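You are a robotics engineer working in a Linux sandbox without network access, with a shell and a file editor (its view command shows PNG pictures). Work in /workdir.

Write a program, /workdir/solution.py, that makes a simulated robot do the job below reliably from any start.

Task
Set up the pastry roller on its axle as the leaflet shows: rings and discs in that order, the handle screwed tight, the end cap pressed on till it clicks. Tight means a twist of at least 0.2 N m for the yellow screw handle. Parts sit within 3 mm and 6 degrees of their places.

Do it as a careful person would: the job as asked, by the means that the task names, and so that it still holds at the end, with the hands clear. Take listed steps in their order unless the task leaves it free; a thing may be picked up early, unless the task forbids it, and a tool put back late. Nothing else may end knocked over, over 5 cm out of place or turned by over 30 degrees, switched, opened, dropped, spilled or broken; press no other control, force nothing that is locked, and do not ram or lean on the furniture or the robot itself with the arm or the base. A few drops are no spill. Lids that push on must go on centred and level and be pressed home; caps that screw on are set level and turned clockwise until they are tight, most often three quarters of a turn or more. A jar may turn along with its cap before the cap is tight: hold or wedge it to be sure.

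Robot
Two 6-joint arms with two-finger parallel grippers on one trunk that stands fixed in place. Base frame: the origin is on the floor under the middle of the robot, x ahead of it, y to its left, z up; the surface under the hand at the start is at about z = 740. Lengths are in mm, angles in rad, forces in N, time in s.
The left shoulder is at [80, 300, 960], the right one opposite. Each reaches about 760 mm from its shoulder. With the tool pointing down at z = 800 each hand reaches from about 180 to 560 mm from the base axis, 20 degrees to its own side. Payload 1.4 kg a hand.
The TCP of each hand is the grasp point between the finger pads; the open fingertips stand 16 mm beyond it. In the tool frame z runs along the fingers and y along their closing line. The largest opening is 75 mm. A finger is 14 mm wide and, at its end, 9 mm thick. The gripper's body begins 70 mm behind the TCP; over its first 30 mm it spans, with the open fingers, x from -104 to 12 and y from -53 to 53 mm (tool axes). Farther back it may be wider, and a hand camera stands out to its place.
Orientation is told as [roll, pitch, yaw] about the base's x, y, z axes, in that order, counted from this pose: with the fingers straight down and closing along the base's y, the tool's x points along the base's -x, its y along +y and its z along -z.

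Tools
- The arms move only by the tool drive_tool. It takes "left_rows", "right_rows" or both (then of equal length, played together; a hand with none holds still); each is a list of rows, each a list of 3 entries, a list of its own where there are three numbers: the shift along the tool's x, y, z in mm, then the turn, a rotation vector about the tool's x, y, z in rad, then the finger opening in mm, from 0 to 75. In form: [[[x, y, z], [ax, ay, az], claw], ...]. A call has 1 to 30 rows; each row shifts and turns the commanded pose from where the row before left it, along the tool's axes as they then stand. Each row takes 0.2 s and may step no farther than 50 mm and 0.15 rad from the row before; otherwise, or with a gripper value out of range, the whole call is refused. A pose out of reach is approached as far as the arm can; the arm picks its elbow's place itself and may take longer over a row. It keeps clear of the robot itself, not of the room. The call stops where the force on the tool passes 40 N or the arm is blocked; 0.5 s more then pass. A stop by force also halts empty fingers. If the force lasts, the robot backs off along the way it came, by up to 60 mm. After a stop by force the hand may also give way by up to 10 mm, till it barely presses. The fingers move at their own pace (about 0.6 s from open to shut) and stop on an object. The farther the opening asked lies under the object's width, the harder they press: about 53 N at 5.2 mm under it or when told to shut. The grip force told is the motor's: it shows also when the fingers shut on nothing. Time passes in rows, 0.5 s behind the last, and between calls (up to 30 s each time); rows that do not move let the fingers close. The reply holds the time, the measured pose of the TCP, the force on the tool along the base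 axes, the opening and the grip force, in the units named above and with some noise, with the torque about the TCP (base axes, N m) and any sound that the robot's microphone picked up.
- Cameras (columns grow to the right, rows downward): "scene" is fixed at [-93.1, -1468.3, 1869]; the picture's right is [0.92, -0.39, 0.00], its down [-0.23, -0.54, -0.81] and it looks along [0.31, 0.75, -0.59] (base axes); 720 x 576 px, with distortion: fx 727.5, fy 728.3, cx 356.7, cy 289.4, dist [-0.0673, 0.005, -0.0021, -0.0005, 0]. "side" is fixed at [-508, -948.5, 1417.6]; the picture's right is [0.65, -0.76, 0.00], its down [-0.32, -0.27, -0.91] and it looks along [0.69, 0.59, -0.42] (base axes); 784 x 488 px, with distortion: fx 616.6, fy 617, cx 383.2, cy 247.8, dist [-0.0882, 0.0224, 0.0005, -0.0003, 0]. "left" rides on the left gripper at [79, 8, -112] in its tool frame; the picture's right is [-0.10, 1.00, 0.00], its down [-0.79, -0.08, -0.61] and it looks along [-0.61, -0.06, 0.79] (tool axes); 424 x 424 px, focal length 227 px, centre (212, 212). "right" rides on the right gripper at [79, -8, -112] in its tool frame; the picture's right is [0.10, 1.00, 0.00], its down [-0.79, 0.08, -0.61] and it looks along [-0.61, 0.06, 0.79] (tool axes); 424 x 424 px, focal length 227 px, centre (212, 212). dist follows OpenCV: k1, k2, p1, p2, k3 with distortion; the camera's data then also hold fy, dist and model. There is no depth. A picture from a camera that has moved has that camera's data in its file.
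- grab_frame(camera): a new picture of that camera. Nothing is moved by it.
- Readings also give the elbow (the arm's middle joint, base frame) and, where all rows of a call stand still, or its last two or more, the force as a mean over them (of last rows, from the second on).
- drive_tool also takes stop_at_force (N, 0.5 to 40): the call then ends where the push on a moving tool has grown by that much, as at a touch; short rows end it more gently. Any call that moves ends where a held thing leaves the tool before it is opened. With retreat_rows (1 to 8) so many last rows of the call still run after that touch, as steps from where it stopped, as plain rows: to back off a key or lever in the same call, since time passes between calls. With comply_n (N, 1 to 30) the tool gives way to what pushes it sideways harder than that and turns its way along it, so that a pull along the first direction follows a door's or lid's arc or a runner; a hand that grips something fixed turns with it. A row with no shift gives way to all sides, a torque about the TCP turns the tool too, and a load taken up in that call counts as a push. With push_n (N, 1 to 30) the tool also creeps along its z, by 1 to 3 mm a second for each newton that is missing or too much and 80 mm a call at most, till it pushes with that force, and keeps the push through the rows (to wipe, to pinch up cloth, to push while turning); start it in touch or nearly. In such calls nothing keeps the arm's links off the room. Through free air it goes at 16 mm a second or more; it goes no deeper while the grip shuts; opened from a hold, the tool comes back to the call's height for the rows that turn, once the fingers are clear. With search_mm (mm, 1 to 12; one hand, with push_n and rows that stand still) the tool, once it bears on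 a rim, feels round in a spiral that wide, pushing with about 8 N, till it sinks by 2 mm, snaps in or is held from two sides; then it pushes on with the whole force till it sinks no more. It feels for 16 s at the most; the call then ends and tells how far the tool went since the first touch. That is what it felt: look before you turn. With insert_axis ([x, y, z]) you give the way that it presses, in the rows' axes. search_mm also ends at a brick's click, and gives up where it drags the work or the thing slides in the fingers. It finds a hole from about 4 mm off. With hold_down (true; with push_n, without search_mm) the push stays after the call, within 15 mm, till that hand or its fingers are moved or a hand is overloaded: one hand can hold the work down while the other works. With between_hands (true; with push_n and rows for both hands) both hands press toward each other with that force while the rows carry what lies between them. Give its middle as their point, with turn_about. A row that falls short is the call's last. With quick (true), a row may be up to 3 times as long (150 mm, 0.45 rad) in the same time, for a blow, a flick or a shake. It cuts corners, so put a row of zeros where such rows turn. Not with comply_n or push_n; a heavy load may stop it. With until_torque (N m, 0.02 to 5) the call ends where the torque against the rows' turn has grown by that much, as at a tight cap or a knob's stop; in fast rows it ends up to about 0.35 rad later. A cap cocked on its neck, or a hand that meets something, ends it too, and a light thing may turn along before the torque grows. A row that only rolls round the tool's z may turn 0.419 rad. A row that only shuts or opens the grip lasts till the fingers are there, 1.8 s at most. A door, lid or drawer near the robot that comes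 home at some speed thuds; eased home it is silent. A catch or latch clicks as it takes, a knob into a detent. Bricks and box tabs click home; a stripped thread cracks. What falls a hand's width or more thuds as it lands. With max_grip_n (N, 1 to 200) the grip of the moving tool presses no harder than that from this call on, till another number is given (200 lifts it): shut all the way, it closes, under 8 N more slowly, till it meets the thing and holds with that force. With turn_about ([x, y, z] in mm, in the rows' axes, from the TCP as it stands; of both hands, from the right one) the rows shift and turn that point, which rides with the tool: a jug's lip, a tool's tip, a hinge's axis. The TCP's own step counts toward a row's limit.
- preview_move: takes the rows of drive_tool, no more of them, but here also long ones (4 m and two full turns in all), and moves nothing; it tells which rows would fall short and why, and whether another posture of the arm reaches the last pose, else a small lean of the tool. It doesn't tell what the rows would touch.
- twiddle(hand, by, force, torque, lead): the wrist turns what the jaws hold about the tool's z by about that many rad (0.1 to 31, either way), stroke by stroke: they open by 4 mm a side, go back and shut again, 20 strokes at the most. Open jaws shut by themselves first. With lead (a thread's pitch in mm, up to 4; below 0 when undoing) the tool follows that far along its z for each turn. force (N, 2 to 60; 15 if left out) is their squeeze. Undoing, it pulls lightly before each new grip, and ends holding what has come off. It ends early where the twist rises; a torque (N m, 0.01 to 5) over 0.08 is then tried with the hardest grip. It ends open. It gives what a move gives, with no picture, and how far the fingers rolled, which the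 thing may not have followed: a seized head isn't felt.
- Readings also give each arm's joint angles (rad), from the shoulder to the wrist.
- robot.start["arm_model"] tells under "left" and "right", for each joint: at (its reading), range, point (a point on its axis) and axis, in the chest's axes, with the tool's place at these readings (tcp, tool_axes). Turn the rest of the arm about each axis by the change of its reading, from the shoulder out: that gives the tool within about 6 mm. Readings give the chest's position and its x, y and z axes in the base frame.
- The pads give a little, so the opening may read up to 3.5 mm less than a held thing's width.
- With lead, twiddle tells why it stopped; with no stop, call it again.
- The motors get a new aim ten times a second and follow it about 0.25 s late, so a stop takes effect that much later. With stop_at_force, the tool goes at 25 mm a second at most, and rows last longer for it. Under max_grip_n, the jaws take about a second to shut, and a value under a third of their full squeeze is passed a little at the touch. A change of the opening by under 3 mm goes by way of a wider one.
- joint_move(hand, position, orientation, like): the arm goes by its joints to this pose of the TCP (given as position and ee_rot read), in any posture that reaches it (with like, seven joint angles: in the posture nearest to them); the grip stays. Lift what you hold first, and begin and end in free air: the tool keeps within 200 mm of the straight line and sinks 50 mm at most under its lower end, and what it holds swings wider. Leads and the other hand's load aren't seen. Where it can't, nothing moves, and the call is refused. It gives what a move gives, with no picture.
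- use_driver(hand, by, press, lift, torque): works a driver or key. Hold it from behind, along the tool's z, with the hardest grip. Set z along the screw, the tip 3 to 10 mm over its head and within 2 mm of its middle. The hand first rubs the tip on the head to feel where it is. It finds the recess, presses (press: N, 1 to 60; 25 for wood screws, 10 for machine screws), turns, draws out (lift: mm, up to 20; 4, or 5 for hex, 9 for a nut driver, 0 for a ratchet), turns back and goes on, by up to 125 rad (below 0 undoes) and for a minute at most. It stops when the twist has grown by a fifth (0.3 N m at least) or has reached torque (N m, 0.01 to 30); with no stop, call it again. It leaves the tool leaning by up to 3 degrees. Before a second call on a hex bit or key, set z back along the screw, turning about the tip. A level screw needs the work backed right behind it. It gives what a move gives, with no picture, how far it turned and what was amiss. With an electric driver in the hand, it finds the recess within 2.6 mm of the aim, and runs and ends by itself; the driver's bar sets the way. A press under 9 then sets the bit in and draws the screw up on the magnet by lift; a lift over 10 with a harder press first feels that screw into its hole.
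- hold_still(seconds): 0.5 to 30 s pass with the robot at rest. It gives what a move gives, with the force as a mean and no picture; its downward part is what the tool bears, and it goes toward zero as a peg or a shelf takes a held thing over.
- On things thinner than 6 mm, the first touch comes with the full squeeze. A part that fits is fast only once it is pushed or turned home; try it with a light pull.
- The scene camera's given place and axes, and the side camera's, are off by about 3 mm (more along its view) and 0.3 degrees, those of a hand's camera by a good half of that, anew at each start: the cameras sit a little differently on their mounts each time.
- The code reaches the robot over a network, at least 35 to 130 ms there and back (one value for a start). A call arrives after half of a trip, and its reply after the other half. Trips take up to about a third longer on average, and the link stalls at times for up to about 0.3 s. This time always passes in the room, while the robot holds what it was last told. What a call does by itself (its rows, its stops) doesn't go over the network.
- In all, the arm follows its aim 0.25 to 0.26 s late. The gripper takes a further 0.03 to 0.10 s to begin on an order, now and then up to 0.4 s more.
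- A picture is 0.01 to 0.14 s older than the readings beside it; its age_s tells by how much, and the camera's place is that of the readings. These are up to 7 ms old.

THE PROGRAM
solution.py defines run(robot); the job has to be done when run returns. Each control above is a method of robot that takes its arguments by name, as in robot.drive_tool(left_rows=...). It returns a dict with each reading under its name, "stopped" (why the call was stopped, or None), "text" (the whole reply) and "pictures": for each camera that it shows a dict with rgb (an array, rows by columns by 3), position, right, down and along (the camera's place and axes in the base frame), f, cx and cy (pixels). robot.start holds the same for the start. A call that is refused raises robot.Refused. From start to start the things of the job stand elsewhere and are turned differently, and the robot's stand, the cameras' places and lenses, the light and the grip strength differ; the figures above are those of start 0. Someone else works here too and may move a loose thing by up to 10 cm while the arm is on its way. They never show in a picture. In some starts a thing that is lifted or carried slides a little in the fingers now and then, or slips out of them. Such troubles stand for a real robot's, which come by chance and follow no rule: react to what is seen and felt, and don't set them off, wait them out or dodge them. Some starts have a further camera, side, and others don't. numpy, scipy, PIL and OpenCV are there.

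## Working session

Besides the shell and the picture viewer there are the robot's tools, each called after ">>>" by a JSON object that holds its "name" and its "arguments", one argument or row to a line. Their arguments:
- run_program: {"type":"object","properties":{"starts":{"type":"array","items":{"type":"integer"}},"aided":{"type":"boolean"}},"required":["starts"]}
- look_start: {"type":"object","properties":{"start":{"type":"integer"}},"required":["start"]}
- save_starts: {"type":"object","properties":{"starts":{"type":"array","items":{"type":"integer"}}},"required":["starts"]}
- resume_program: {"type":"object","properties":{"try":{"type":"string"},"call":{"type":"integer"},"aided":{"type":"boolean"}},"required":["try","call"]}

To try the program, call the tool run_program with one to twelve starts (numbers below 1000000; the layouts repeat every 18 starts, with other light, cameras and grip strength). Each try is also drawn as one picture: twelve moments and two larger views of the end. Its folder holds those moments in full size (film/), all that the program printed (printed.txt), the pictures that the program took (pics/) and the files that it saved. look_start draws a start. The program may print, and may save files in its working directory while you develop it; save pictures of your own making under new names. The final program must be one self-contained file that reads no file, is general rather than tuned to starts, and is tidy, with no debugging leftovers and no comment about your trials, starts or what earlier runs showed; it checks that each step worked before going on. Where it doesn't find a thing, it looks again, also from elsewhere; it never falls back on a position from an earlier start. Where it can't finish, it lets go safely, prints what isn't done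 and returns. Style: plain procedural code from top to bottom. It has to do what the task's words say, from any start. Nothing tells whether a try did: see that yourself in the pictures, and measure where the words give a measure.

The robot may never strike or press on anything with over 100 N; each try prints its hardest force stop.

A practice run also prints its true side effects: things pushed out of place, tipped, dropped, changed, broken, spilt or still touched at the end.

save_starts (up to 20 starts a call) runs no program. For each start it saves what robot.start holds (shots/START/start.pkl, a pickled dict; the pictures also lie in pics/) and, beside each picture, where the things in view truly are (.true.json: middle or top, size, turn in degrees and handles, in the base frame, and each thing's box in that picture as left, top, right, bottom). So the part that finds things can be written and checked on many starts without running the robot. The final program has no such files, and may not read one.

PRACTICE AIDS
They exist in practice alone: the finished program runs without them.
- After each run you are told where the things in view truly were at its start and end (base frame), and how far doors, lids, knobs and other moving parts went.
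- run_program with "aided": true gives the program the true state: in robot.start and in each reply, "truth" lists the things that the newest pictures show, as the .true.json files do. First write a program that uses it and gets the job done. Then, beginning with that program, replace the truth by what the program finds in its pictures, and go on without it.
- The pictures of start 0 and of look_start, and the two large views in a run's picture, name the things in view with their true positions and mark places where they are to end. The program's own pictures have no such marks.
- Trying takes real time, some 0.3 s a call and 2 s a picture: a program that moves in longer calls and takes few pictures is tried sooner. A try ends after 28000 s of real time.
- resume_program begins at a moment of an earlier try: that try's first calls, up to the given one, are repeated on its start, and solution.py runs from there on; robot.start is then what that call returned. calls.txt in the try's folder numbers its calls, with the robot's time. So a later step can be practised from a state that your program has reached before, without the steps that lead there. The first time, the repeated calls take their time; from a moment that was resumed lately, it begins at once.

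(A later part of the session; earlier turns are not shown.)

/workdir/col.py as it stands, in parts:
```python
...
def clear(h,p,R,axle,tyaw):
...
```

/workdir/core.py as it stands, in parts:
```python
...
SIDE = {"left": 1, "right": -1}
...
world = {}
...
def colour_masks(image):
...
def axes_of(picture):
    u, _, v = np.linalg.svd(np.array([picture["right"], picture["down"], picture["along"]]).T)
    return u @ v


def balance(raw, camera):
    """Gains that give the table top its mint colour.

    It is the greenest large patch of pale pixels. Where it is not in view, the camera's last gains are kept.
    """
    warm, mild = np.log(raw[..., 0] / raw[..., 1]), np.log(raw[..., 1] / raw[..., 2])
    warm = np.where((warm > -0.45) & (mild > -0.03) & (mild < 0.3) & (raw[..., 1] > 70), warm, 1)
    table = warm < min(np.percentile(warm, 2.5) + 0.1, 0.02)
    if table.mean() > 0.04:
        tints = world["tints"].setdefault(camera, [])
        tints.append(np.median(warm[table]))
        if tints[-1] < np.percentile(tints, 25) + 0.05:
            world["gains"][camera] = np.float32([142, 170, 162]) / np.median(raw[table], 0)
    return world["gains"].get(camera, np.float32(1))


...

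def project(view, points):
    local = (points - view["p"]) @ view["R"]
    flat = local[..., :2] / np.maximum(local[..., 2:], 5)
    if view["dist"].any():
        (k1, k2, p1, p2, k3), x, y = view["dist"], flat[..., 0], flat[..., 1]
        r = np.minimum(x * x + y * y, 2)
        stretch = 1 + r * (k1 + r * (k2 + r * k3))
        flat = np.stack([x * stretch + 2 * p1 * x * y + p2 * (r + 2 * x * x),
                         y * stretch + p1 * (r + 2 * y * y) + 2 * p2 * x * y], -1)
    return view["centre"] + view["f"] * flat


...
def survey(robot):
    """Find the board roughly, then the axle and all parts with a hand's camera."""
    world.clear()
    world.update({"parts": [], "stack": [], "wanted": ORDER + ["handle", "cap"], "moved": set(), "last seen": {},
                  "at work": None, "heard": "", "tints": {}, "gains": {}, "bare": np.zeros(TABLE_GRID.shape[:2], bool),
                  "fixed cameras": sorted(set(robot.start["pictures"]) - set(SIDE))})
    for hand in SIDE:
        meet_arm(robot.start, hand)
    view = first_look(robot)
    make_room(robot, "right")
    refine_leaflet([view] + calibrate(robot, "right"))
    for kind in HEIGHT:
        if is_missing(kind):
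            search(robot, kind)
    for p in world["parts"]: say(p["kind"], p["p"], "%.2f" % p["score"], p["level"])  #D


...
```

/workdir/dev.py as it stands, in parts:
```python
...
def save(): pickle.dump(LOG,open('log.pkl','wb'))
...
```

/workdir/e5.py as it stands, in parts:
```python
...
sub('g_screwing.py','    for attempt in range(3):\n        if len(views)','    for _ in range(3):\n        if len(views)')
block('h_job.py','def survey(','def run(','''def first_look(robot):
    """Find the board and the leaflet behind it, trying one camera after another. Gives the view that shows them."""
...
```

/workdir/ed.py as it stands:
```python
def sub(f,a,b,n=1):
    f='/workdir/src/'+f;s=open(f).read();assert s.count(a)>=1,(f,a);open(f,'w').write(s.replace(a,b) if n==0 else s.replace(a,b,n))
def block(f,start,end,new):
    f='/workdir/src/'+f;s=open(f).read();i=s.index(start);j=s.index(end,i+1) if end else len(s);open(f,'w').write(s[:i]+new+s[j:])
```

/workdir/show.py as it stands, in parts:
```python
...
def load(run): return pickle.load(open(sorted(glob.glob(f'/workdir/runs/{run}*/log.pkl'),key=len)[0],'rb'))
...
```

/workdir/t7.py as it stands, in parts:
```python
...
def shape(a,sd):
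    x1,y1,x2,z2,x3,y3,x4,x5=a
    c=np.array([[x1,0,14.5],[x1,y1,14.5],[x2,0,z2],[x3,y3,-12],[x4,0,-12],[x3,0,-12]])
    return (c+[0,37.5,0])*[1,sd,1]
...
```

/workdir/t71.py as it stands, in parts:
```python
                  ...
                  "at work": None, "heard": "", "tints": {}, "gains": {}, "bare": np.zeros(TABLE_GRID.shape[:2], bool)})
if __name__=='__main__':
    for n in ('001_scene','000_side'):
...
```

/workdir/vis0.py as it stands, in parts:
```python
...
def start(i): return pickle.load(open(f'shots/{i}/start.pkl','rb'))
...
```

```bash
cd /workdir; cat > t72.py <<'E'
import glob,json,numpy as np,re
from PIL import Image
dirs={}
for d in glob.glob('runs/*_start*')+glob.glob('shots/*'):
    dirs[int(re.findall(r'\d+',d)[-1])]=d
rows={}
for k,d in sorted(dirs.items()):
    for cam in ('scene','side','left','right'):
        try: raw=np.array(Image.open(f'{d}/pics/000_{cam}.png').convert('RGB')).astype(np.float32)+2
        except FileNotFoundError: continue
        w,m=np.log(raw[...,0]/raw[...,1]),np.log(raw[...,1]/raw[...,2])
        ok=(raw[...,1]>50)&(raw.max(-1)<255)
        w0,m0=np.median(w[ok]),np.median(m[ok])
        g=raw[300:420,130:300].mean((0,1)) if cam in('left','right') else np.ones(3)
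        ww=np.where(ok&(w-w0>-0.45)&(abs(m-m0)<0.2),w,9);t=ww<np.percentile(ww,2.5)+0.06
        T=np.median(raw[t],0)
        rows.setdefault('hand' if cam in('left','right') else 'fixed',[]).append([k,w0,m0,np.log(g[0]/g[1]),np.log(g[1]/g[2]),g[1],np.log(T[0]/T[1]),np.log(T[1]/T[2]),T[1],t.mean(),np.log(T[0]/T[1])-w0,np.log(T[1]/T[2])-m0,np.log(T[0]/T[1]/g[0]*g[1]),np.log(T[1]/T[2]/g[1]*g[2])])
np.set_printoptions(suppress=True,linewidth=200,precision=3)
for c,r in rows.items():
    r=np.array(r);print(c,len(r));print('   k medw medm gripw gripm gripG tabw tabm tabG share tab-med tab-med tab-grip tab-grip')
    print(np.percentile(r,[0,1,5,25,50,75,95,99,100],0))
    print('sd',r.std(0))
    print(r[np.argsort(-r[:,6])[:5]])
E
python3 t72.py
```

```text
fixed 196
   k medw medm gripw gripm gripG tabw tabm tabG share tab-med tab-med tab-grip tab-grip
[[   0.      -0.068    0.029    0.       0.       1.      -0.27     0.038  104.       0.03    -0.205   -0.009   -0.27     0.038]
 [   0.95    -0.066    0.032    0.       0.       1.      -0.259    0.05   107.9      0.032   -0.205   -0.002   -0.259    0.05 ]
 [   4.75    -0.033    0.052    0.       0.       1.      -0.225    0.066  119.       0.041   -0.202    0.001   -0.225    0.066]
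 [ 119.       0.       0.092    0.       0.       1.      -0.192    0.106  133.       0.078   -0.195    0.01    -0.192    0.106]
 [ 143.5      0.019    0.116    0.       0.       1.      -0.169    0.134  141.       0.122   -0.189    0.018   -0.169    0.134]
 [ 168.       0.048    0.144    0.       0.       1.      -0.141    0.159  153.25     0.19    -0.184    0.026   -0.141    0.159]
 [1014.25     0.086    0.184    0.       0.       1.      -0.1      0.208  169.       0.229   -0.17     0.035   -0.1      0.208]
 [1018.05     0.101    0.205    0.       0.       1.      -0.075    0.228  181.05     0.241   -0.167    0.039   -0.075    0.228]
 [1019.       0.135    0.234    0.       0.       1.      -0.036    0.257  186.       0.256   -0.165    0.046   -0.036    0.257]]
sd [366.025   0.036   0.04    0.      0.      0.      0.039   0.042  15.658   0.062   0.009   0.01    0.039   0.042]
[[  8.      0.135   0.199   0.      0.      1.     -0.036   0.235 143.      0.055  -0.171   0.036  -0.036   0.235]
 [  3.      0.118   0.172   0.      0.      1.     -0.07    0.199 133.      0.064  -0.188   0.027  -0.07    0.199]
 [  7.      0.092   0.144   0.      0.      1.     -0.076   0.15  151.      0.045  -0.167   0.006  -0.076   0.15 ]
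 [172.      0.1     0.18    0.      0.      1.     -0.077   0.206 161.      0.073  -0.177   0.026  -0.077   0.206]
 [  7.      0.093   0.16    0.      0.      1.     -0.084   0.168 162.      0.135  -0.176   0.007  -0.084   0.168]]
hand 196
   k medw medm gripw gripm gripG tabw tabm tabG share tab-med tab-med tab-grip tab-grip
[[   0.      -0.126    0.01    -0.139   -0.036   34.296   -0.307    0.033  101.       0.042   -0.216   -0.018   -0.205    0.039]
 [   0.95    -0.085    0.045   -0.111   -0.029   37.369   -0.271    0.035  106.95     0.055   -0.212   -0.018   -0.202    0.042]
 [   4.75    -0.043    0.055   -0.057   -0.013   42.132   -0.231    0.059  120.25     0.097   -0.205   -0.012   -0.195    0.048]
 [ 119.       0.       0.1     -0.011    0.029   47.494   -0.19     0.098  136.       0.158   -0.195   -0.004   -0.185    0.059]
 [ 143.5      0.017    0.126    0.013    0.059   52.007   -0.166    0.126  146.       0.207   -0.185    0.      -0.18     0.067]
 [ 168.       0.042    0.15     0.041    0.088   56.828   -0.143    0.152  159.       0.251   -0.175    0.005   -0.173    0.075]
 [1014.25     0.079    0.187    0.081    0.129   65.734   -0.1      0.192  176.25     0.284   -0.161    0.015   -0.163    0.082]
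 [1018.05     0.108    0.214    0.114    0.153   73.103   -0.072    0.217  185.25     0.303   -0.155    0.021   -0.158    0.087]
 [1019.       0.225    0.221    0.232    0.161   76.048    0.036    0.225  193.       0.317   -0.151    0.033   -0.152    0.089]]
sd [366.025   0.041   0.041   0.045   0.042   7.258   0.042   0.041  17.145   0.059   0.014   0.008   0.01    0.011]
[[168.      0.225   0.206   0.232   0.153  57.047   0.036   0.211 163.      0.151  -0.189   0.005  -0.195   0.058]
 [  7.      0.134   0.188   0.135   0.124  53.112  -0.046   0.181 157.      0.158  -0.18   -0.007  -0.18    0.057]
 [147.      0.098   0.174   0.113   0.148  44.765  -0.074   0.191 155.      0.213  -0.172   0.017  -0.187   0.043]
 [  6.      0.083   0.15    0.089   0.106  56.896  -0.084   0.161 161.      0.228  -0.168   0.011  -0.173   0.056]
 [134.      0.07    0.154   0.084   0.108  50.562  -0.094   0.152 156.      0.317  -0.164  -0.002  -0.178   0.044]]
```

```bash
cd /workdir; cat > e8.py <<'E'
from ed import *
block('c_vision.py','def balance(','def project(','''def greying(picture):
    """Gains that take a camera's colour cast out: they make its picture of the room grey on the whole."""
    raw = picture["rgb"].astype(np.float32) + 2
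    lit = raw[raw[..., 1] >= np.median(raw[..., 1]) / 2]
    return np.median(lit[:, 1:2] / lit, 0)


def balance(raw, camera):
    """Gains that give the table top its mint colour.

    It is the greenest large patch of pale pixels. Where it is not in view, the camera's last gains are kept.
    """
    warm, mild = np.log(raw[..., 0] / raw[..., 1]), np.log(raw[..., 1] / raw[..., 2])
    warm = np.where((warm > -0.47) & (abs(mild - 0.015) < 0.165) & (raw[..., 1] > 70), warm, 1)
    table = warm < min(np.percentile(warm, 2.5) + 0.1, 0)
    if table.mean() > 0.04:
        tints = world["tints"].setdefault(camera, [])
        tints.append(np.median(warm[table]))
        if tints[-1] < np.percentile(tints, 25) + 0.05:
            world["gains"][camera] = np.float32([142, 170, 162]) / np.median(raw[table], 0)
    return world["gains"].get(camera, np.float32(1))


def develop(picture, camera):
    """Turn a picture into a view: colours balanced, burnt-out channels made good, and sorted into masks."""
    raw = (picture["rgb"].astype(np.float32) + 2) * world["greying"][camera]
    image = raw * balance(raw[::2, ::2], camera)
    image = np.where(picture["rgb"] > 250, image.max(-1, keepdims=True), image)
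    return {"image": image, "masks": colour_masks(image), "p": np.array(picture["position"], float),
            "R": axes_of(picture), "f": np.array([picture["f"], picture.get("fy", picture["f"])]),
            "centre": np.array([picture["cx"], picture["cy"]]) - 0.5,
            "dist": np.array(picture.get("dist", np.zeros(5)), float), "in_front": []}


''')
sub('h_job.py','''                  "fixed cameras": sorted(set(robot.start["pictures"]) - set(SIDE))})''','''                  "fixed cameras": sorted(set(robot.start["pictures"]) - set(SIDE)),
                  "greying": {camera: greying(picture) for camera, picture in robot.start["pictures"].items()}})''')
E
python3 e8.py; cp core.py core_old.py; python3 build.py; cp final_033.py solution.py
sed -i 's/^if __name__/world["greying"]={c:greying(pic("000_"+c)) for c in ("scene","side","left","right")}\nif __name__/' t71.py; python3 t71.py 033_start168 | head -8; cat show.py | head -40
```

```text
001_scene 1.1348261 [ 416. -128.  740.] 0.0
000_side 1.0492951 [ 416. -116.  740.] 0.0
005_right [1.14 1.14 1.08] -0.18361847 [np.float64(-0.317), np.float64(0.88), np.float64(117.0)]
008_right [1.08 1.08 1.01] -0.18286403 [np.float64(-0.231), np.float64(-0.37), np.float64(97.0)]
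010_right [1.03 1.03 0.97] -0.18219341 [np.float64(-0.284), np.float64(0.788), np.float64(101.0)]
013_right [1.15 1.14 1.1 ] -0.18481335 [np.float64(-0.217), np.float64(-0.263), np.float64(86.5)]
015_right [1.01 1.01 0.96] -0.18102331 [np.float64(-0.247), np.float64(-0.383), np.float64(99.0)]
018_right [1.09 1.09 1.03] -0.18458039 [np.float64(-0.212), np.float64(-0.373), np.float64(89.0)]
# show.py run n1,n2,.. [x0,y0,x1,y1] [scale] [cols] [raw]
from core import *
import pickle,sys,glob
def load(run): return pickle.load(open(sorted(glob.glob(f'/workdir/runs/{run}*/log.pkl'),key=len)[0],'rb'))
def restore(e):
    a,w=pickle.loads(e['state']);arms.clear();arms.update(a);world.clear();world.update({'tints':{},**w});world['leaflet']=(*world['leaflet'],1000.)[:3];world.get('axle',{}).setdefault('plate',np.eye(3));[arms[h].setdefault('failed grasps',[]) for h in arms]
    class R:
        def grab_frame(s,camera): return {'pictures':{camera:e['picture']}}
    return photograph(R(),e['cam']) if e['cam'] in SIDE else develop(e['picture'],e['cam'])
def tile(e,v,things,box,sc,label=''):
    x0,y0,x1,y1=box;im=cv2.resize(e['picture']['rgb'][y0:y1,x0:x1,::-1],None,fx=sc,fy=sc,interpolation=cv2.INTER_CUBIC)
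    for P,n in (visible_outlines({**v,"in_front":[]},things,[]).values() if things else []):
        for u in (project(v,P)-[x0,y0]+.5)*sc: cv2.circle(im,(int(u[0]),int(u[1])),1 if sc>2.5 else 0,(255,0,255),-1)
    cv2.putText(im,str(e['n'])+label,(3,14),0,.5,(0,0,255),2);return im
def sheet(T,cols,name='v/a.png'):
    T=T+[0*T[0]]*(-len(T)%cols);cv2.imwrite('/workdir/'+name,np.vstack([np.hstack(T[i:i+cols]) for i in range(0,len(T),cols)]))
if __name__=='__main__':
    L=load(sys.argv[1]);ns=list(map(int,sys.argv[2].split(',')));a=sys.argv[3:]+[None]*4
    box=list(map(int,a[0].split(','))) if a[0] else [0,0,424,300];sc=float(a[1] or 1);T=[]
    for e in L['log']:
        if e['n'] in ns:
            v=restore(e);h=e['cam'];th=[world['board']]+fixtures()+world['parts']
            if h in SIDE and arms[h]['held']: th.append(in_base(h))
            T.append(tile(e,v,[] if a[3] else th,box,sc))
    sheet(T,int(a[2] or 3))
```

View /workdir/v/a.png

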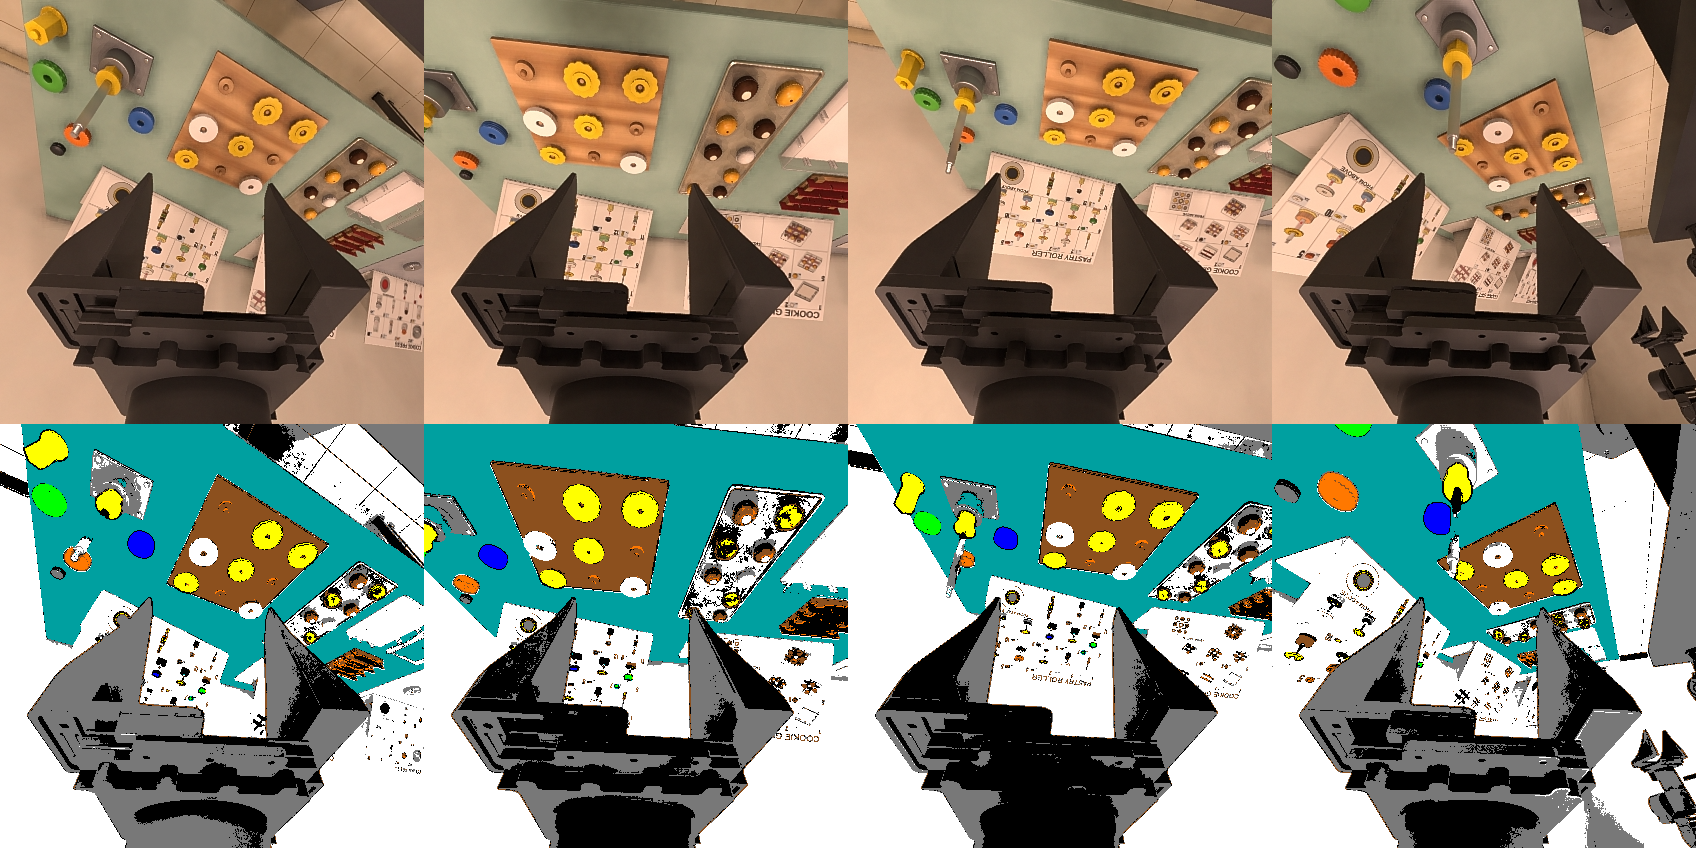

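```bash
cd /workdir; cat > t73.py <<'E'
import sys,json,glob,numpy as np
import core as N, core_old as O
from PIL import Image
def pic(f):
    d=json.load(open(f[:-4]+'.json'));d['rgb']=np.array(Image.open(f).convert('RGB'));return d
for D in sorted(glob.glob('runs/033_*')+glob.glob('runs/032_*')):
    for M in (N,O): M.world.clear();M.world.update(tints={},gains={})
    N.world['greying']={f.split('_')[-1][:-4]:N.greying(pic(f)) for f in glob.glob(D+'/pics/000_*.png')}
    G=[];Dm=[];nog=0
    for f in sorted(glob.glob(D+'/pics/*.png'),key=lambda f:int(f.split('/')[-1].split('_')[0])):
        if '/000_' in f: continue
        c=f.split('_')[-1][:-4];p=pic(f);a,b=N.develop(p,c),O.develop(p,c)
        nog+=c not in N.world['gains']
        g=N.world['gains'].get(c,1)*N.world['greying'][c]/O.world['gains'].get(c,1);G.append(abs(np.log(g)).max())
        Dm.append([abs(a['masks'][k]-b['masks'][k]).mean() for k in a['masks']])
    print(D[5:],len(G),'nogain',nog,'gain diff max %.3f'%max(G),'mask diff %',(100*np.max(Dm,0)).round(2))
print(list(a['masks']))
E
time python3 t73.py
```

```text
032_start149 89 nogain 0 gain diff max 0.008 mask diff % [0.01 0.01 0.   0.   0.25 0.27 0.03 0.08 0.1 ]
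032_start150 69 nogain 0 gain diff max 0.000 mask diff % [0.   0.   0.   0.   0.02 0.09 0.   0.   0.01]
032_start151 92 nogain 0 gain diff max 0.003 mask diff % [0.01 0.   0.   0.   0.12 0.26 0.05 0.03 0.06]
032_start152 82 nogain 0 gain diff max 0.005 mask diff % [0.01 0.   0.   0.   0.09 0.12 0.23 0.08 0.04]
032_start153 69 nogain 0 gain diff max 0.000 mask diff % [0. 0. 0. 0. 0. 0. 0. 0. 0.]
032_start154 74 nogain 0 gain diff max 0.009 mask diff % [0.03 0.   0.   0.   0.14 0.17 0.01 0.09 0.09]
032_start155 85 nogain 0 gain diff max 0.000 mask diff % [0.   0.   0.   0.   0.01 0.01 0.   0.   0.  ]
032_start156 81 nogain 0 gain diff max 0.009 mask diff % [0.02 0.   0.   0.   0.07 0.13 0.09 0.05 0.01]
032_start157 81 nogain 0 gain diff max 0.008 mask diff % [0.02 0.01 0.01 0.   0.31 0.47 0.22 0.09 0.07]
032_start158 82 nogain 0 gain diff max 0.010 mask diff % [0.01 0.   0.   0.   0.67 0.67 0.13 0.02 0.17]
032_start159 86 nogain 0 gain diff max 0.000 mask diff % [0.01 0.   0.   0.   0.22 0.27 0.   0.   0.  ]
032_start160 76 nogain 0 gain diff max 0.010 mask diff % [0.01 0.   0.   0.   0.36 0.68 0.2  0.07 0.05]
033_start161 89 nogain 0 gain diff max 0.000 mask diff % [0.   0.   0.   0.   0.   0.23 0.   0.   0.  ]
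033_start162 69 nogain 0 gain diff max 0.008 mask diff % [0.05 0.01 0.   0.   0.19 0.57 0.44 0.04 0.08]
033_start163 84 nogain 0 gain diff max 0.000 mask diff % [0. 0. 0. 0. 0. 0. 0. 0. 0.]
033_start164 71 nogain 0 gain diff max 0.007 mask diff % [0.01 0.01 0.   0.01 0.15 0.22 0.19 0.05 0.05]
033_start165 85 nogain 0 gain diff max 0.006 mask diff % [0.01 0.   0.   0.01 0.11 1.54 0.08 0.05 0.09]
033_start166 84 nogain 0 gain diff max 0.000 mask diff % [0. 0. 0. 0. 0. 0. 0. 0. 0.]
033_start167 83 nogain 0 gain diff max 0.009 mask diff % [0.02 0.01 0.01 0.01 1.43 1.43 0.1  0.1  0.11]
033_start168 25 nogain 0 gain diff max 0.327 mask diff % [ 2.01  9.35  0.07  0.31 39.16 56.62 22.54 53.78 26.52]
033_start169 93 nogain 0 gain diff max 0.000 mask diff % [0.   0.   0.   0.   0.01 0.01 0.   0.   0.  ]
033_start170 81 nogain 0 gain diff max 0.007 mask diff % [0.02 0.02 0.01 0.01 1.55 1.72 0.11 0.13 0.38]
033_start171 76 nogain 0 gain diff max 0.003 mask diff % [0.01 0.   0.   0.01 0.22 0.34 0.01 0.03 0.03]
033_start172 72 nogain 0 gain diff max 0.008 mask diff % [0.02 0.   0.01 0.   1.27 1.4  0.15 0.02 0.05]
['yellow', 'orange', 'green', 'blue', 'white', 'grey', 'black', 'wood', 'table']
real	2m30.315s
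user	2m26.892s
sys	0m2.280s
```

```bash
cd /workdir; grep -v "drive_tool$\|grab_frame$" runs/033_start169/calls.txt | head; cat runs/033_start169/printed.txt; ls runs/033_start169/film; python3 - <<'E'
import glob,json,numpy as np
fs=sorted(glob.glob('/workdir/runs/033_start169/pics/*.json'),key=lambda f:int(f.split('/')[-1].split('_')[0]))
calls=[l.split() for l in open('/workdir/runs/033_start169/calls.txt')]
g=[c for c in calls if c[3]=='grab_frame']
fs=[f for f in fs if '/000_' not in f]
print(len(g),len(fs))
for c,f in zip(g,fs):
    d=json.load(open(f));print(c[0],c[1],f.split('/')[-1][:-5],np.round(d['position']).astype(int).tolist(),end=' | ')
E
```

```text
41 158.0 s hold_still
54 184.5 s hold_still
57 193.5 s hold_still
119 315.7 s hold_still
125 331.0 s hold_still
324 735.7 s hold_still
327 741.3 s hold_still
The roller is set up.
00_0s.png
01_22s.png
02_81s.png
03_129s.png
04_201s.png
05_259s.png
06_378s.png
07_470s.png
08_654s.png
09_812s.png
10_1058s.png
11_1147s.png
93 93
1 0.1 001_scene [625, -456, 1606] | 4 9.1 005_right [133, -105, 1146] | 6 15.5 008_right [452, -400, 1091] | 8 19.2 010_right [248, -346, 1050] | 10 22.4 013_right [315, -245, 1116] | 12 40.0 016_right [413, -59, 944] | 14 46.3 019_right [201, -173, 913] | 16 50.9 021_right [329, -64, 883] | 18 58.9 024_right [416, -315, 899] | 21 70.0 028_right [211, 151, 903] | 23 75.8 031_right [344, -117, 1071] | 25 81.4 034_right [312, -29, 966] | 27 87.2 037_right [218, -46, 933] | 29 122.8 040_scene [625, -456, 1606] | 30 123.0 041_side [1023, -980, 1205] | 33 130.9 045_right [242, -96, 1067] | 35 146.3 048_right [494, -135, 886] | 43 168.9 058_right [471, -103, 875] | 55 184.5 071_right [475, -100, 885] | 58 193.6 075_right [320, -152, 878] | 60 195.6 077_right [318, -155, 865] | 69 213.5 088_right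 [352, -41, 878] | 76 223.2 095_right [350, -42, 866] | 78 229.2 098_right [430, -188, 1040] | 80 231.4 100_right [428, -184, 1021] | 91 244.7 112_right [429, -187, 975] | 94 260.2 116_right [307, -72, 876] | 101 269.4 123_right [306, -74, 865] | 103 276.6 126_right [429, -186, 1032] | 105 278.6 128_right [430, -186, 1020] | 117 292.0 141_right [427, -186, 973] | 120 315.7 145_right [571, -47, 824] | 128 333.9 154_right [518, -66, 808] | 130 336.3 156_right [533, -55, 823] | 138 345.3 164_right [527, -56, 803] | 140 352.1 167_right [418, -190, 997] | 142 354.2 169_right [418, -191, 982] | 150 366.1 177_right [414, -190, 906] | 152 378.3 180_right [409, 31, 864] | 159 387.0 187_right [408, 29, 847] | 161 392.9 189_right [425, -188, 1021] | 163 394.6 191_right [426, -188, 1011] | 172 405.9 201_right [426, -187, 964] | 174 413.6 203_right [295, -117, 874] | 181 422.4 211_right [292, -122, 864] | 183 428.4 213_right [426, -187, 1034] | 185 430.7 215_right [429, -187, 1023] | 197 444.1 228_right [426, -186, 991] | 199 453.2 230_right [365, -70, 875] | 206 463.1 237_right [363, -71, 862] | 208 470.4 240_right [427, -186, 1034] | 210 472.9 242_right [429, -186, 1019] | 218 483.0 250_right [428, -187, 1002] | 220 492.8 252_right [242, 60, 867] | 227 501.1 260_right [240, 58, 854] | 229 508.0 262_right [429, -185, 1042] | 231 510.3 264_right [433, -187, 1028] | 242 522.4 275_right [433, -187, 1017] | 244 531.1 278_right [300, -127, 869] | 252 542.0 286_right [301, -128, 863] | 254 548.3 288_right [429, -185, 1034] | 256 550.5 291_right [429, -186, 1017] | 264 560.5 299_right [431, -186, 1031] | 266 569.9 301_right [422, 36, 871] | 272 577.6 307_right [421, 34, 853] | 274 584.5 310_right [425, -190, 1025] | 276 587.0 312_right [425, -189, 1013] | 285 596.5 321_right [429, -190, 1019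] | 289 614.2 325_left [188, 300, 1134] | 291 621.1 328_left [158, -162, 972] | 293 627.6 330_left [70, 106, 988] | 296 637.4 333_left [522, 409, 941] | 298 654.2 336_left [384, 130, 932] | 300 659.1 338_left [280, 138, 899] | 302 663.6 340_left [418, 285, 898] | 304 670.0 342_left [192, -47, 941] | 306 676.2 344_left [388, 49, 977] | 308 684.2 346_left [308, -80, 956] | 310 689.1 349_left [273, 79, 992] | 312 693.3 351_left [285, -68, 912] | 315 716.3 354_left [450, 288, 809] | 322 725.0 361_left [459, 300, 800] | 325 735.7 365_left [407, -99, 1002] | 328 741.3 368_left [404, -100, 977] | 335 751.5 375_left [499, 6, 958] | 541 1082.3 588_left [434, -8, 996] | 545 1098.6 592_right [400, -278, 864] | 547 1102.6 594_right [360, -262, 915] | 549 1109.2 596_right [343, -224, 850] | 556 1117.5 604_right [344, -223, 843] | 558 1124.7 606_right [410, -123, 1083] | 560 1126.5 608_right [411, -120, 1067] | 571 1138.7 619_right [381, -117, 1093] | 
```

>>> {"name": "save_starts", "arguments": {
  "starts": [1020,1021,1022,1023,1024,1025,1026,1027,1028,1029,1030,1031,1032,1033,1034,1035,1036,1037,1038,1039]
}}

```text
shots/1020: start.pkl, pics/000_scene.true.json, pics/000_right.true.json, pics/000_left.true.json, pics/000_side.true.json
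shots/1021: start.pkl, pics/000_scene.true.json, pics/000_right.true.json, pics/000_left.true.json, pics/000_side.true.json
shots/1022: start.pkl, pics/000_scene.true.json, pics/000_right.true.json, pics/000_left.true.json, pics/000_side.true.json
shots/1023: start.pkl, pics/000_scene.true.json, pics/000_right.true.json, pics/000_left.true.json, pics/000_side.true.json
shots/1024: start.pkl, pics/000_scene.true.json, pics/000_right.true.json, pics/000_left.true.json, pics/000_side.true.json
shots/1025: start.pkl, pics/000_scene.true.json, pics/000_right.true.json, pics/000_left.true.json, pics/000_side.true.json
shots/1026: start.pkl, pics/000_scene.true.json, pics/000_right.true.json, pics/000_left.true.json, pics/000_side.true.json
shots/1027: start.pkl, pics/000_scene.true.json, pics/000_right.true.json, pics/000_left.true.json, pics/000_side.true.json
shots/1028: start.pkl, pics/000_scene.true.json, pics/000_right.true.json, pics/000_left.true.json, pics/000_side.true.json
shots/1029: start.pkl, pics/000_scene.true.json, pics/000_right.true.json, pics/000_left.true.json, pics/000_side.true.json
shots/1030: start.pkl, pics/000_scene.true.json, pics/000_right.true.json, pics/000_left.true.json, pics/000_side.true.json
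shots/1031: start.pkl, pics/000_scene.true.json, pics/000_right.true.json, pics/000_left.true.json, pics/000_side.true.json
shots/1032: start.pkl, pics/000_scene.true.json, pics/000_right.true.json, pics/000_left.true.json, pics/000_side.true.json
shots/1033: start.pkl, pics/000_scene.true.json, pics/000_right.true.json, pics/000_left.true.json, pics/000_side.true.json
shots/1034: start.pkl, pics/000_scene.true.json, pics/000_right.true.json, pics/000_left.true.json, pics/000_side.true.json
shots/1035: start.pkl, pics/000_scene.true.json, pics/000_right.true.json, pics/000_left.true.json, pics/000_side.true.json
shots/1036: start.pkl, pics/000_scene.true.json, pics/000_right.true.json, pics/000_left.true.json, pics/000_side.true.json
shots/1037: start.pkl, pics/000_scene.true.json, pics/000_right.true.json, pics/000_left.true.json, pics/000_side.true.json
shots/1038: start.pkl, pics/000_scene.true.json, pics/000_right.true.json, pics/000_left.true.json, pics/000_side.true.json
shots/1039: start.pkl, pics/000_scene.true.json, pics/000_right.true.json, pics/000_left.true.json, pics/000_side.true.json
```

>>> {"name": "save_starts", "arguments": {
  "starts": [1040,1041,1042,1043,1044,1045,1046,1047,1048,1049,1050,1051,1052,1053,1054,1055,1056,1057,1058,1059]
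}}

```text
shots/1040: start.pkl, pics/000_scene.true.json, pics/000_right.true.json, pics/000_left.true.json, pics/000_side.true.json
shots/1041: start.pkl, pics/000_scene.true.json, pics/000_right.true.json, pics/000_left.true.json, pics/000_side.true.json
shots/1042: start.pkl, pics/000_scene.true.json, pics/000_right.true.json, pics/000_left.true.json, pics/000_side.true.json
shots/1043: start.pkl, pics/000_scene.true.json, pics/000_right.true.json, pics/000_left.true.json, pics/000_side.true.json
shots/1044: start.pkl, pics/000_scene.true.json, pics/000_right.true.json, pics/000_left.true.json, pics/000_side.true.json
shots/1045: start.pkl, pics/000_scene.true.json, pics/000_right.true.json, pics/000_left.true.json, pics/000_side.true.json
shots/1046: start.pkl, pics/000_scene.true.json, pics/000_right.true.json, pics/000_left.true.json, pics/000_side.true.json
shots/1047: start.pkl, pics/000_scene.true.json, pics/000_right.true.json, pics/000_left.true.json, pics/000_side.true.json
shots/1048: start.pkl, pics/000_scene.true.json, pics/000_right.true.json, pics/000_left.true.json, pics/000_side.true.json
shots/1049: start.pkl, pics/000_scene.true.json, pics/000_right.true.json, pics/000_left.true.json, pics/000_side.true.json
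shots/1050: start.pkl, pics/000_scene.true.json, pics/000_right.true.json, pics/000_left.true.json, pics/000_side.true.json
shots/1051: start.pkl, pics/000_scene.true.json, pics/000_right.true.json, pics/000_left.true.json, pics/000_side.true.json
shots/1052: start.pkl, pics/000_scene.true.json, pics/000_right.true.json, pics/000_left.true.json, pics/000_side.true.json
shots/1053: start.pkl, pics/000_scene.true.json, pics/000_right.true.json, pics/000_left.true.json, pics/000_side.true.json
shots/1054: start.pkl, pics/000_scene.true.json, pics/000_right.true.json, pics/000_left.true.json, pics/000_side.true.json
shots/1055: start.pkl, pics/000_scene.true.json, pics/000_right.true.json, pics/000_left.true.json, pics/000_side.true.json
shots/1056: start.pkl, pics/000_scene.true.json, pics/000_right.true.json, pics/000_left.true.json, pics/000_side.true.json
shots/1057: start.pkl, pics/000_scene.true.json, pics/000_right.true.json, pics/000_left.true.json, pics/000_side.true.json
shots/1058: start.pkl, pics/000_scene.true.json, pics/000_right.true.json, pics/000_left.true.json, pics/000_side.true.json
shots/1059: start.pkl, pics/000_scene.true.json, pics/000_right.true.json, pics/000_left.true.json, pics/000_side.true.json
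```

>>> {"name": "save_starts", "arguments": {
  "starts": [1060,1061,1062,1063,1064,1065,1066,1067,1068,1069,1070,1071,1072,1073,1074,1075,1076,1077,1078,1079]
}}

```text
shots/1060: start.pkl, pics/000_scene.true.json, pics/000_right.true.json, pics/000_left.true.json, pics/000_side.true.json
shots/1061: start.pkl, pics/000_scene.true.json, pics/000_right.true.json, pics/000_left.true.json, pics/000_side.true.json
shots/1062: start.pkl, pics/000_scene.true.json, pics/000_right.true.json, pics/000_left.true.json, pics/000_side.true.json
shots/1063: start.pkl, pics/000_scene.true.json, pics/000_right.true.json, pics/000_left.true.json, pics/000_side.true.json
shots/1064: start.pkl, pics/000_scene.true.json, pics/000_right.true.json, pics/000_left.true.json, pics/000_side.true.json
shots/1065: start.pkl, pics/000_scene.true.json, pics/000_right.true.json, pics/000_left.true.json, pics/000_side.true.json
shots/1066: start.pkl, pics/000_scene.true.json, pics/000_right.true.json, pics/000_left.true.json, pics/000_side.true.json
shots/1067: start.pkl, pics/000_scene.true.json, pics/000_right.true.json, pics/000_left.true.json, pics/000_side.true.json
shots/1068: start.pkl, pics/000_scene.true.json, pics/000_right.true.json, pics/000_left.true.json, pics/000_side.true.json
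shots/1069: start.pkl, pics/000_scene.true.json, pics/000_right.true.json, pics/000_left.true.json, pics/000_side.true.json
shots/1070: start.pkl, pics/000_scene.true.json, pics/000_right.true.json, pics/000_left.true.json, pics/000_side.true.json
shots/1071: start.pkl, pics/000_scene.true.json, pics/000_right.true.json, pics/000_left.true.json, pics/000_side.true.json
shots/1072: start.pkl, pics/000_scene.true.json, pics/000_right.true.json, pics/000_left.true.json, pics/000_side.true.json
shots/1073: start.pkl, pics/000_scene.true.json, pics/000_right.true.json, pics/000_left.true.json, pics/000_side.true.json
shots/1074: start.pkl, pics/000_scene.true.json, pics/000_right.true.json, pics/000_left.true.json, pics/000_side.true.json
shots/1075: start.pkl, pics/000_scene.true.json, pics/000_right.true.json, pics/000_left.true.json, pics/000_side.true.json
shots/1076: start.pkl, pics/000_scene.true.json, pics/000_right.true.json, pics/000_left.true.json, pics/000_side.true.json
shots/1077: start.pkl, pics/000_scene.true.json, pics/000_right.true.json, pics/000_left.true.json, pics/000_side.true.json
shots/1078: start.pkl, pics/000_scene.true.json, pics/000_right.true.json, pics/000_left.true.json, pics/000_side.true.json
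shots/1079: start.pkl, pics/000_scene.true.json, pics/000_right.true.json, pics/000_left.true.json, pics/000_side.true.json
```

>>> {"name": "save_starts", "arguments": {
  "starts": [1080,1081,1082,1083,1084,1085,1086,1087,1088,1089,1090,1091,1092,1093,1094,1095,1096,1097,1098,1099]
}}

```text
shots/1080: start.pkl, pics/000_scene.true.json, pics/000_right.true.json, pics/000_left.true.json, pics/000_side.true.json
shots/1081: start.pkl, pics/000_scene.true.json, pics/000_right.true.json, pics/000_left.true.json, pics/000_side.true.json
shots/1082: start.pkl, pics/000_scene.true.json, pics/000_right.true.json, pics/000_left.true.json, pics/000_side.true.json
shots/1083: start.pkl, pics/000_scene.true.json, pics/000_right.true.json, pics/000_left.true.json, pics/000_side.true.json
shots/1084: start.pkl, pics/000_scene.true.json, pics/000_right.true.json, pics/000_left.true.json, pics/000_side.true.json
shots/1085: start.pkl, pics/000_scene.true.json, pics/000_right.true.json, pics/000_left.true.json, pics/000_side.true.json
shots/1086: start.pkl, pics/000_scene.true.json, pics/000_right.true.json, pics/000_left.true.json, pics/000_side.true.json
shots/1087: start.pkl, pics/000_scene.true.json, pics/000_right.true.json, pics/000_left.true.json, pics/000_side.true.json
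shots/1088: start.pkl, pics/000_scene.true.json, pics/000_right.true.json, pics/000_left.true.json, pics/000_side.true.json
shots/1089: start.pkl, pics/000_scene.true.json, pics/000_right.true.json, pics/000_left.true.json, pics/000_side.true.json
shots/1090: start.pkl, pics/000_scene.true.json, pics/000_right.true.json, pics/000_left.true.json, pics/000_side.true.json
shots/1091: start.pkl, pics/000_scene.true.json, pics/000_right.true.json, pics/000_left.true.json, pics/000_side.true.json
shots/1092: start.pkl, pics/000_scene.true.json, pics/000_right.true.json, pics/000_left.true.json, pics/000_side.true.json
shots/1093: start.pkl, pics/000_scene.true.json, pics/000_right.true.json, pics/000_left.true.json, pics/000_side.true.json
shots/1094: start.pkl, pics/000_scene.true.json, pics/000_right.true.json, pics/000_left.true.json, pics/000_side.true.json
shots/1095: start.pkl, pics/000_scene.true.json, pics/000_right.true.json, pics/000_left.true.json, pics/000_side.true.json
shots/1096: start.pkl, pics/000_scene.true.json, pics/000_right.true.json, pics/000_left.true.json, pics/000_side.true.json
shots/1097: start.pkl, pics/000_scene.true.json, pics/000_right.true.json, pics/000_left.true.json, pics/000_side.true.json
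shots/1098: start.pkl, pics/000_scene.true.json, pics/000_right.true.json, pics/000_left.true.json, pics/000_side.true.json
shots/1099: start.pkl, pics/000_scene.true.json, pics/000_right.true.json, pics/000_left.true.json, pics/000_side.true.json
```

>>> {"name": "save_starts", "arguments": {
  "starts": [1100,1101,1102,1103,1104,1105,1106,1107,1108,1109,1110,1111,1112,1113,1114,1115,1116,1117,1118,1119]
}}

```text
shots/1100: start.pkl, pics/000_scene.true.json, pics/000_right.true.json, pics/000_left.true.json, pics/000_side.true.json
shots/1101: start.pkl, pics/000_scene.true.json, pics/000_right.true.json, pics/000_left.true.json, pics/000_side.true.json
shots/1102: start.pkl, pics/000_scene.true.json, pics/000_right.true.json, pics/000_left.true.json, pics/000_side.true.json
shots/1103: start.pkl, pics/000_scene.true.json, pics/000_right.true.json, pics/000_left.true.json, pics/000_side.true.json
shots/1104: start.pkl, pics/000_scene.true.json, pics/000_right.true.json, pics/000_left.true.json, pics/000_side.true.json
shots/1105: start.pkl, pics/000_scene.true.json, pics/000_right.true.json, pics/000_left.true.json, pics/000_side.true.json
shots/1106: start.pkl, pics/000_scene.true.json, pics/000_right.true.json, pics/000_left.true.json, pics/000_side.true.json
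shots/1107: start.pkl, pics/000_scene.true.json, pics/000_right.true.json, pics/000_left.true.json, pics/000_side.true.json
shots/1108: start.pkl, pics/000_scene.true.json, pics/000_right.true.json, pics/000_left.true.json, pics/000_side.true.json
shots/1109: start.pkl, pics/000_scene.true.json, pics/000_right.true.json, pics/000_left.true.json, pics/000_side.true.json
shots/1110: start.pkl, pics/000_scene.true.json, pics/000_right.true.json, pics/000_left.true.json, pics/000_side.true.json
shots/1111: start.pkl, pics/000_scene.true.json, pics/000_right.true.json, pics/000_left.true.json, pics/000_side.true.json
shots/1112: start.pkl, pics/000_scene.true.json, pics/000_right.true.json, pics/000_left.true.json, pics/000_side.true.json
shots/1113: start.pkl, pics/000_scene.true.json, pics/000_right.true.json, pics/000_left.true.json, pics/000_side.true.json
shots/1114: start.pkl, pics/000_scene.true.json, pics/000_right.true.json, pics/000_left.true.json, pics/000_side.true.json
shots/1115: start.pkl, pics/000_scene.true.json, pics/000_right.true.json, pics/000_left.true.json, pics/000_side.true.json
shots/1116: start.pkl, pics/000_scene.true.json, pics/000_right.true.json, pics/000_left.true.json, pics/000_side.true.json
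shots/1117: start.pkl, pics/000_scene.true.json, pics/000_right.true.json, pics/000_left.true.json, pics/000_side.true.json
shots/1118: start.pkl, pics/000_scene.true.json, pics/000_right.true.json, pics/000_left.true.json, pics/000_side.true.json
shots/1119: start.pkl, pics/000_scene.true.json, pics/000_right.true.json, pics/000_left.true.json, pics/000_side.true.json
```

```bash
cd /workdir; cat > t74.py <<'E'
# camera outliers and first-look check over saved starts and runs
import glob,json,numpy as np,re,pickle
from core import *
from PIL import Image
dirs={}
for d in glob.glob('runs/*_start*')+glob.glob('shots/*'):
    dirs[int(re.findall(r'\d+',d)[-1])]=d
def pic(f):
    d=json.load(open(f[:-4]+'.json'));d['rgb']=np.array(Image.open(f).convert('RGB'));return d
rows=[]
for k,d in sorted(dirs.items()):
    world.clear();world.update(tints={},gains={})
    P={f.split('_')[-1][:-4]:pic(f) for f in glob.glob(d+'/pics/000_*.png')}
    if 'right' not in P: continue
    world['greying']={c:greying(p) for c,p in P.items()}
    for c,p in P.items():
        v=develop(p,c);g=world['greying'][c];G=world['gains'].get(c,np.zeros(3))
        grey=v['image'].mean(-1);t=cv2.erode(v['masks']['table'],np.ones((7,7)))>0
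        hp=v['image']-cv2.blur(v['image'],(5,5));noise=1.48*np.median(abs(hp[t])) if t.sum() else -1
        g1=np.hypot(*np.gradient(grey));g2=np.hypot(*np.gradient(cv2.GaussianBlur(grey,(0,0),1.5)))
        sharp=np.percentile(g1,99.5)/np.percentile(g2,99.5)
        rows.append([k,list(('scene','side','left','right')).index(c),-np.log(g[0]),np.log(g[2]),G[1],noise,sharp,(p['rgb'].max(-1)>250).mean(),world['tints'].get(c,[9])[0]])
r=np.array(rows);pickle.dump(r,open('cams.pkl','wb'))
np.set_printoptions(suppress=True,linewidth=200,precision=3)
names='k cam warm mild gain noise sharp burnt tint'.split()
for title,s in (('hand',r[r[:,1]>=2]),('fixed',r[r[:,1]<2])):
    print(title,len(s))
    for j in range(2,9):
        o=np.argsort(s[:,j]);f=lambda idx:' '.join('%d%s:%.2f'%(s[i,0],'csLR'[int(s[i,1])],s[i,j]) for i in idx)
        print(' ',names[j],'med %.2f'%np.median(s[:,j]),'| low',f(o[:5]),'| high',f(o[::-1][:5]))
E
python3 t74.py
```

```text
hand 396
  warm med 0.03 | low 1015L:-0.12 121L:-0.09 1011L:-0.08 1089L:-0.08 90R:-0.07 | high 168R:0.22 7R:0.13 120R:0.11 1059R:0.11 1101R:0.10
  mild med 0.14 | low 1015L:0.02 1096L:0.04 168L:0.04 1115L:0.05 104L:0.05 | high 8R:0.23 1059R:0.23 8L:0.22 1055L:0.22 1020R:0.22
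  gain med 1.16 | low 1076L:0.69 1099L:0.81 119L:0.89 144L:0.89 1074L:0.91 | high 133R:1.67 152R:1.60 1005R:1.59 1016R:1.57 1045R:1.56
  noise med 1.07 | low 1106L:0.80 144L:0.84 1078R:0.86 144R:0.87 124L:0.87 | high 167R:1.58 1031R:1.55 1047R:1.50 1029R:1.50 1016R:1.50
  sharp med 2.28 | low 6R:1.56 172L:1.59 126R:1.59 1106R:1.61 1102R:1.61 | high 1016L:3.46 1118L:3.45 168L:3.41 139L:3.37 1063R:3.34
  burnt med 0.00 | low 97R:0.00 104L:0.00 1104R:0.00 1105R:0.00 1106R:0.00 | high 1076L:0.40 1099L:0.18 1093L:0.14 1074L:0.12 168R:0.09
  tint med -0.18 | low 1016R:-0.21 14R:-0.21 1041R:-0.21 1025R:-0.21 156R:-0.21 | high 1076L:-0.12 1074L:-0.12 144L:-0.15 1017L:-0.15 117L:-0.15
fixed 396
  warm med 0.03 | low 1077c:-0.23 1049c:-0.13 1029c:-0.08 139s:-0.07 1000c:-0.06 | high 8s:0.13 1092c:0.12 3s:0.12 1113s:0.11 1112c:0.11
  mild med 0.12 | low 1077c:-0.04 1064c:0.03 149s:0.03 1019c:0.03 136c:0.03 | high 148c:0.23 1013c:0.22 148s:0.21 8c:0.21 167c:0.20
  gain med 1.20 | low 119s:0.00 127s:0.00 1077s:0.00 1073s:0.00 141s:0.00 | high 1110s:1.62 148c:1.59 133s:1.55 154s:1.55 156s:1.55
  noise med 1.18 | low 1014c:0.84 5c:0.85 1106c:0.86 150c:0.87 1088s:0.87 | high 1041s:1.99 1105s:1.98 1110s:1.92 1077s:1.91 128s:1.85
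  sharp med 2.27 | low 137s:1.82 158s:1.83 15s:1.84 97s:1.85 5s:1.85 | high 1033c:2.85 155c:2.84 1113c:2.83 1022c:2.81 1008c:2.80
  burnt med 0.00 | low 1114s:0.00 1114c:0.00 1112s:0.00 1110s:0.00 1104s:0.00 | high 1106c:0.16 1015s:0.10 1088s:0.10 1097s:0.09 162s:0.07
  tint med -0.19 | low 1049c:-0.20 1064c:-0.20 139c:-0.20 14c:-0.20 1024c:-0.20 | high 141s:9.00 1077s:9.00 127s:9.00 1073s:9.00 119s:9.00
```

```bash
cd /workdir; cat > t75.py <<'E'
import glob,json,numpy as np,re,sys
from core import *
from PIL import Image
def pic(f):
    d=json.load(open(f[:-4]+'.json'));d['rgb']=np.array(Image.open(f).convert('RGB'));return d
tiles=[]
for a in sys.argv[1:]:
    k,c=a.split(':');p=pic(f'shots/{k}/pics/000_{c}.png');world.clear();world.update(tints={},gains={},greying={c:greying(p)})
    v=develop(p,c);m=v['masks'];col=np.zeros(p['rgb'].shape,np.uint8);print(a,world)
    for k,cc in dict(grey=(120,120,120),table=(0,160,160),wood=(140,80,30),yellow=(255,255,0),orange=(255,120,0),green=(0,255,0),blue=(0,0,255),white=(255,255,255)).items(): col[m[k]>0]=cc
    t=np.vstack([p['rgb'],col]);tiles.append(cv2.resize(t,(int(t.shape[1]*760/t.shape[0]),760),interpolation=cv2.INTER_AREA))
Image.fromarray(np.hstack(tiles)).save('v/a.png')
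E
python3 t75.py 1076:left 1099:left 1074:left 1077:scene
```

```text
1076:left {'tints': {'left': [np.float32(-0.11980121)]}, 'gains': {'left': array([0.66, 0.69, 0.66], dtype=float32)}, 'greying': {'left': array([1.  , 1.  , 1.16], dtype=float32)}}
1099:left {'tints': {'left': [np.float32(-0.16382699)]}, 'gains': {'left': array([0.8 , 0.81, 0.77], dtype=float32)}, 'greying': {'left': array([1. , 1. , 1.1], dtype=float32)}}
1074:left {'tints': {'left': [np.float32(-0.12447333)]}, 'gains': {'left': array([0.87, 0.91, 0.87], dtype=float32)}, 'greying': {'left': array([0.97, 1.  , 1.16], dtype=float32)}}
1077:scene {'tints': {'scene': [np.float32(-0.19198841)]}, 'gains': {'scene': array([1.14, 1.13, 1.08], dtype=float32)}, 'greying': {'scene': array([1.25, 1.  , 0.96], dtype=float32)}}
```

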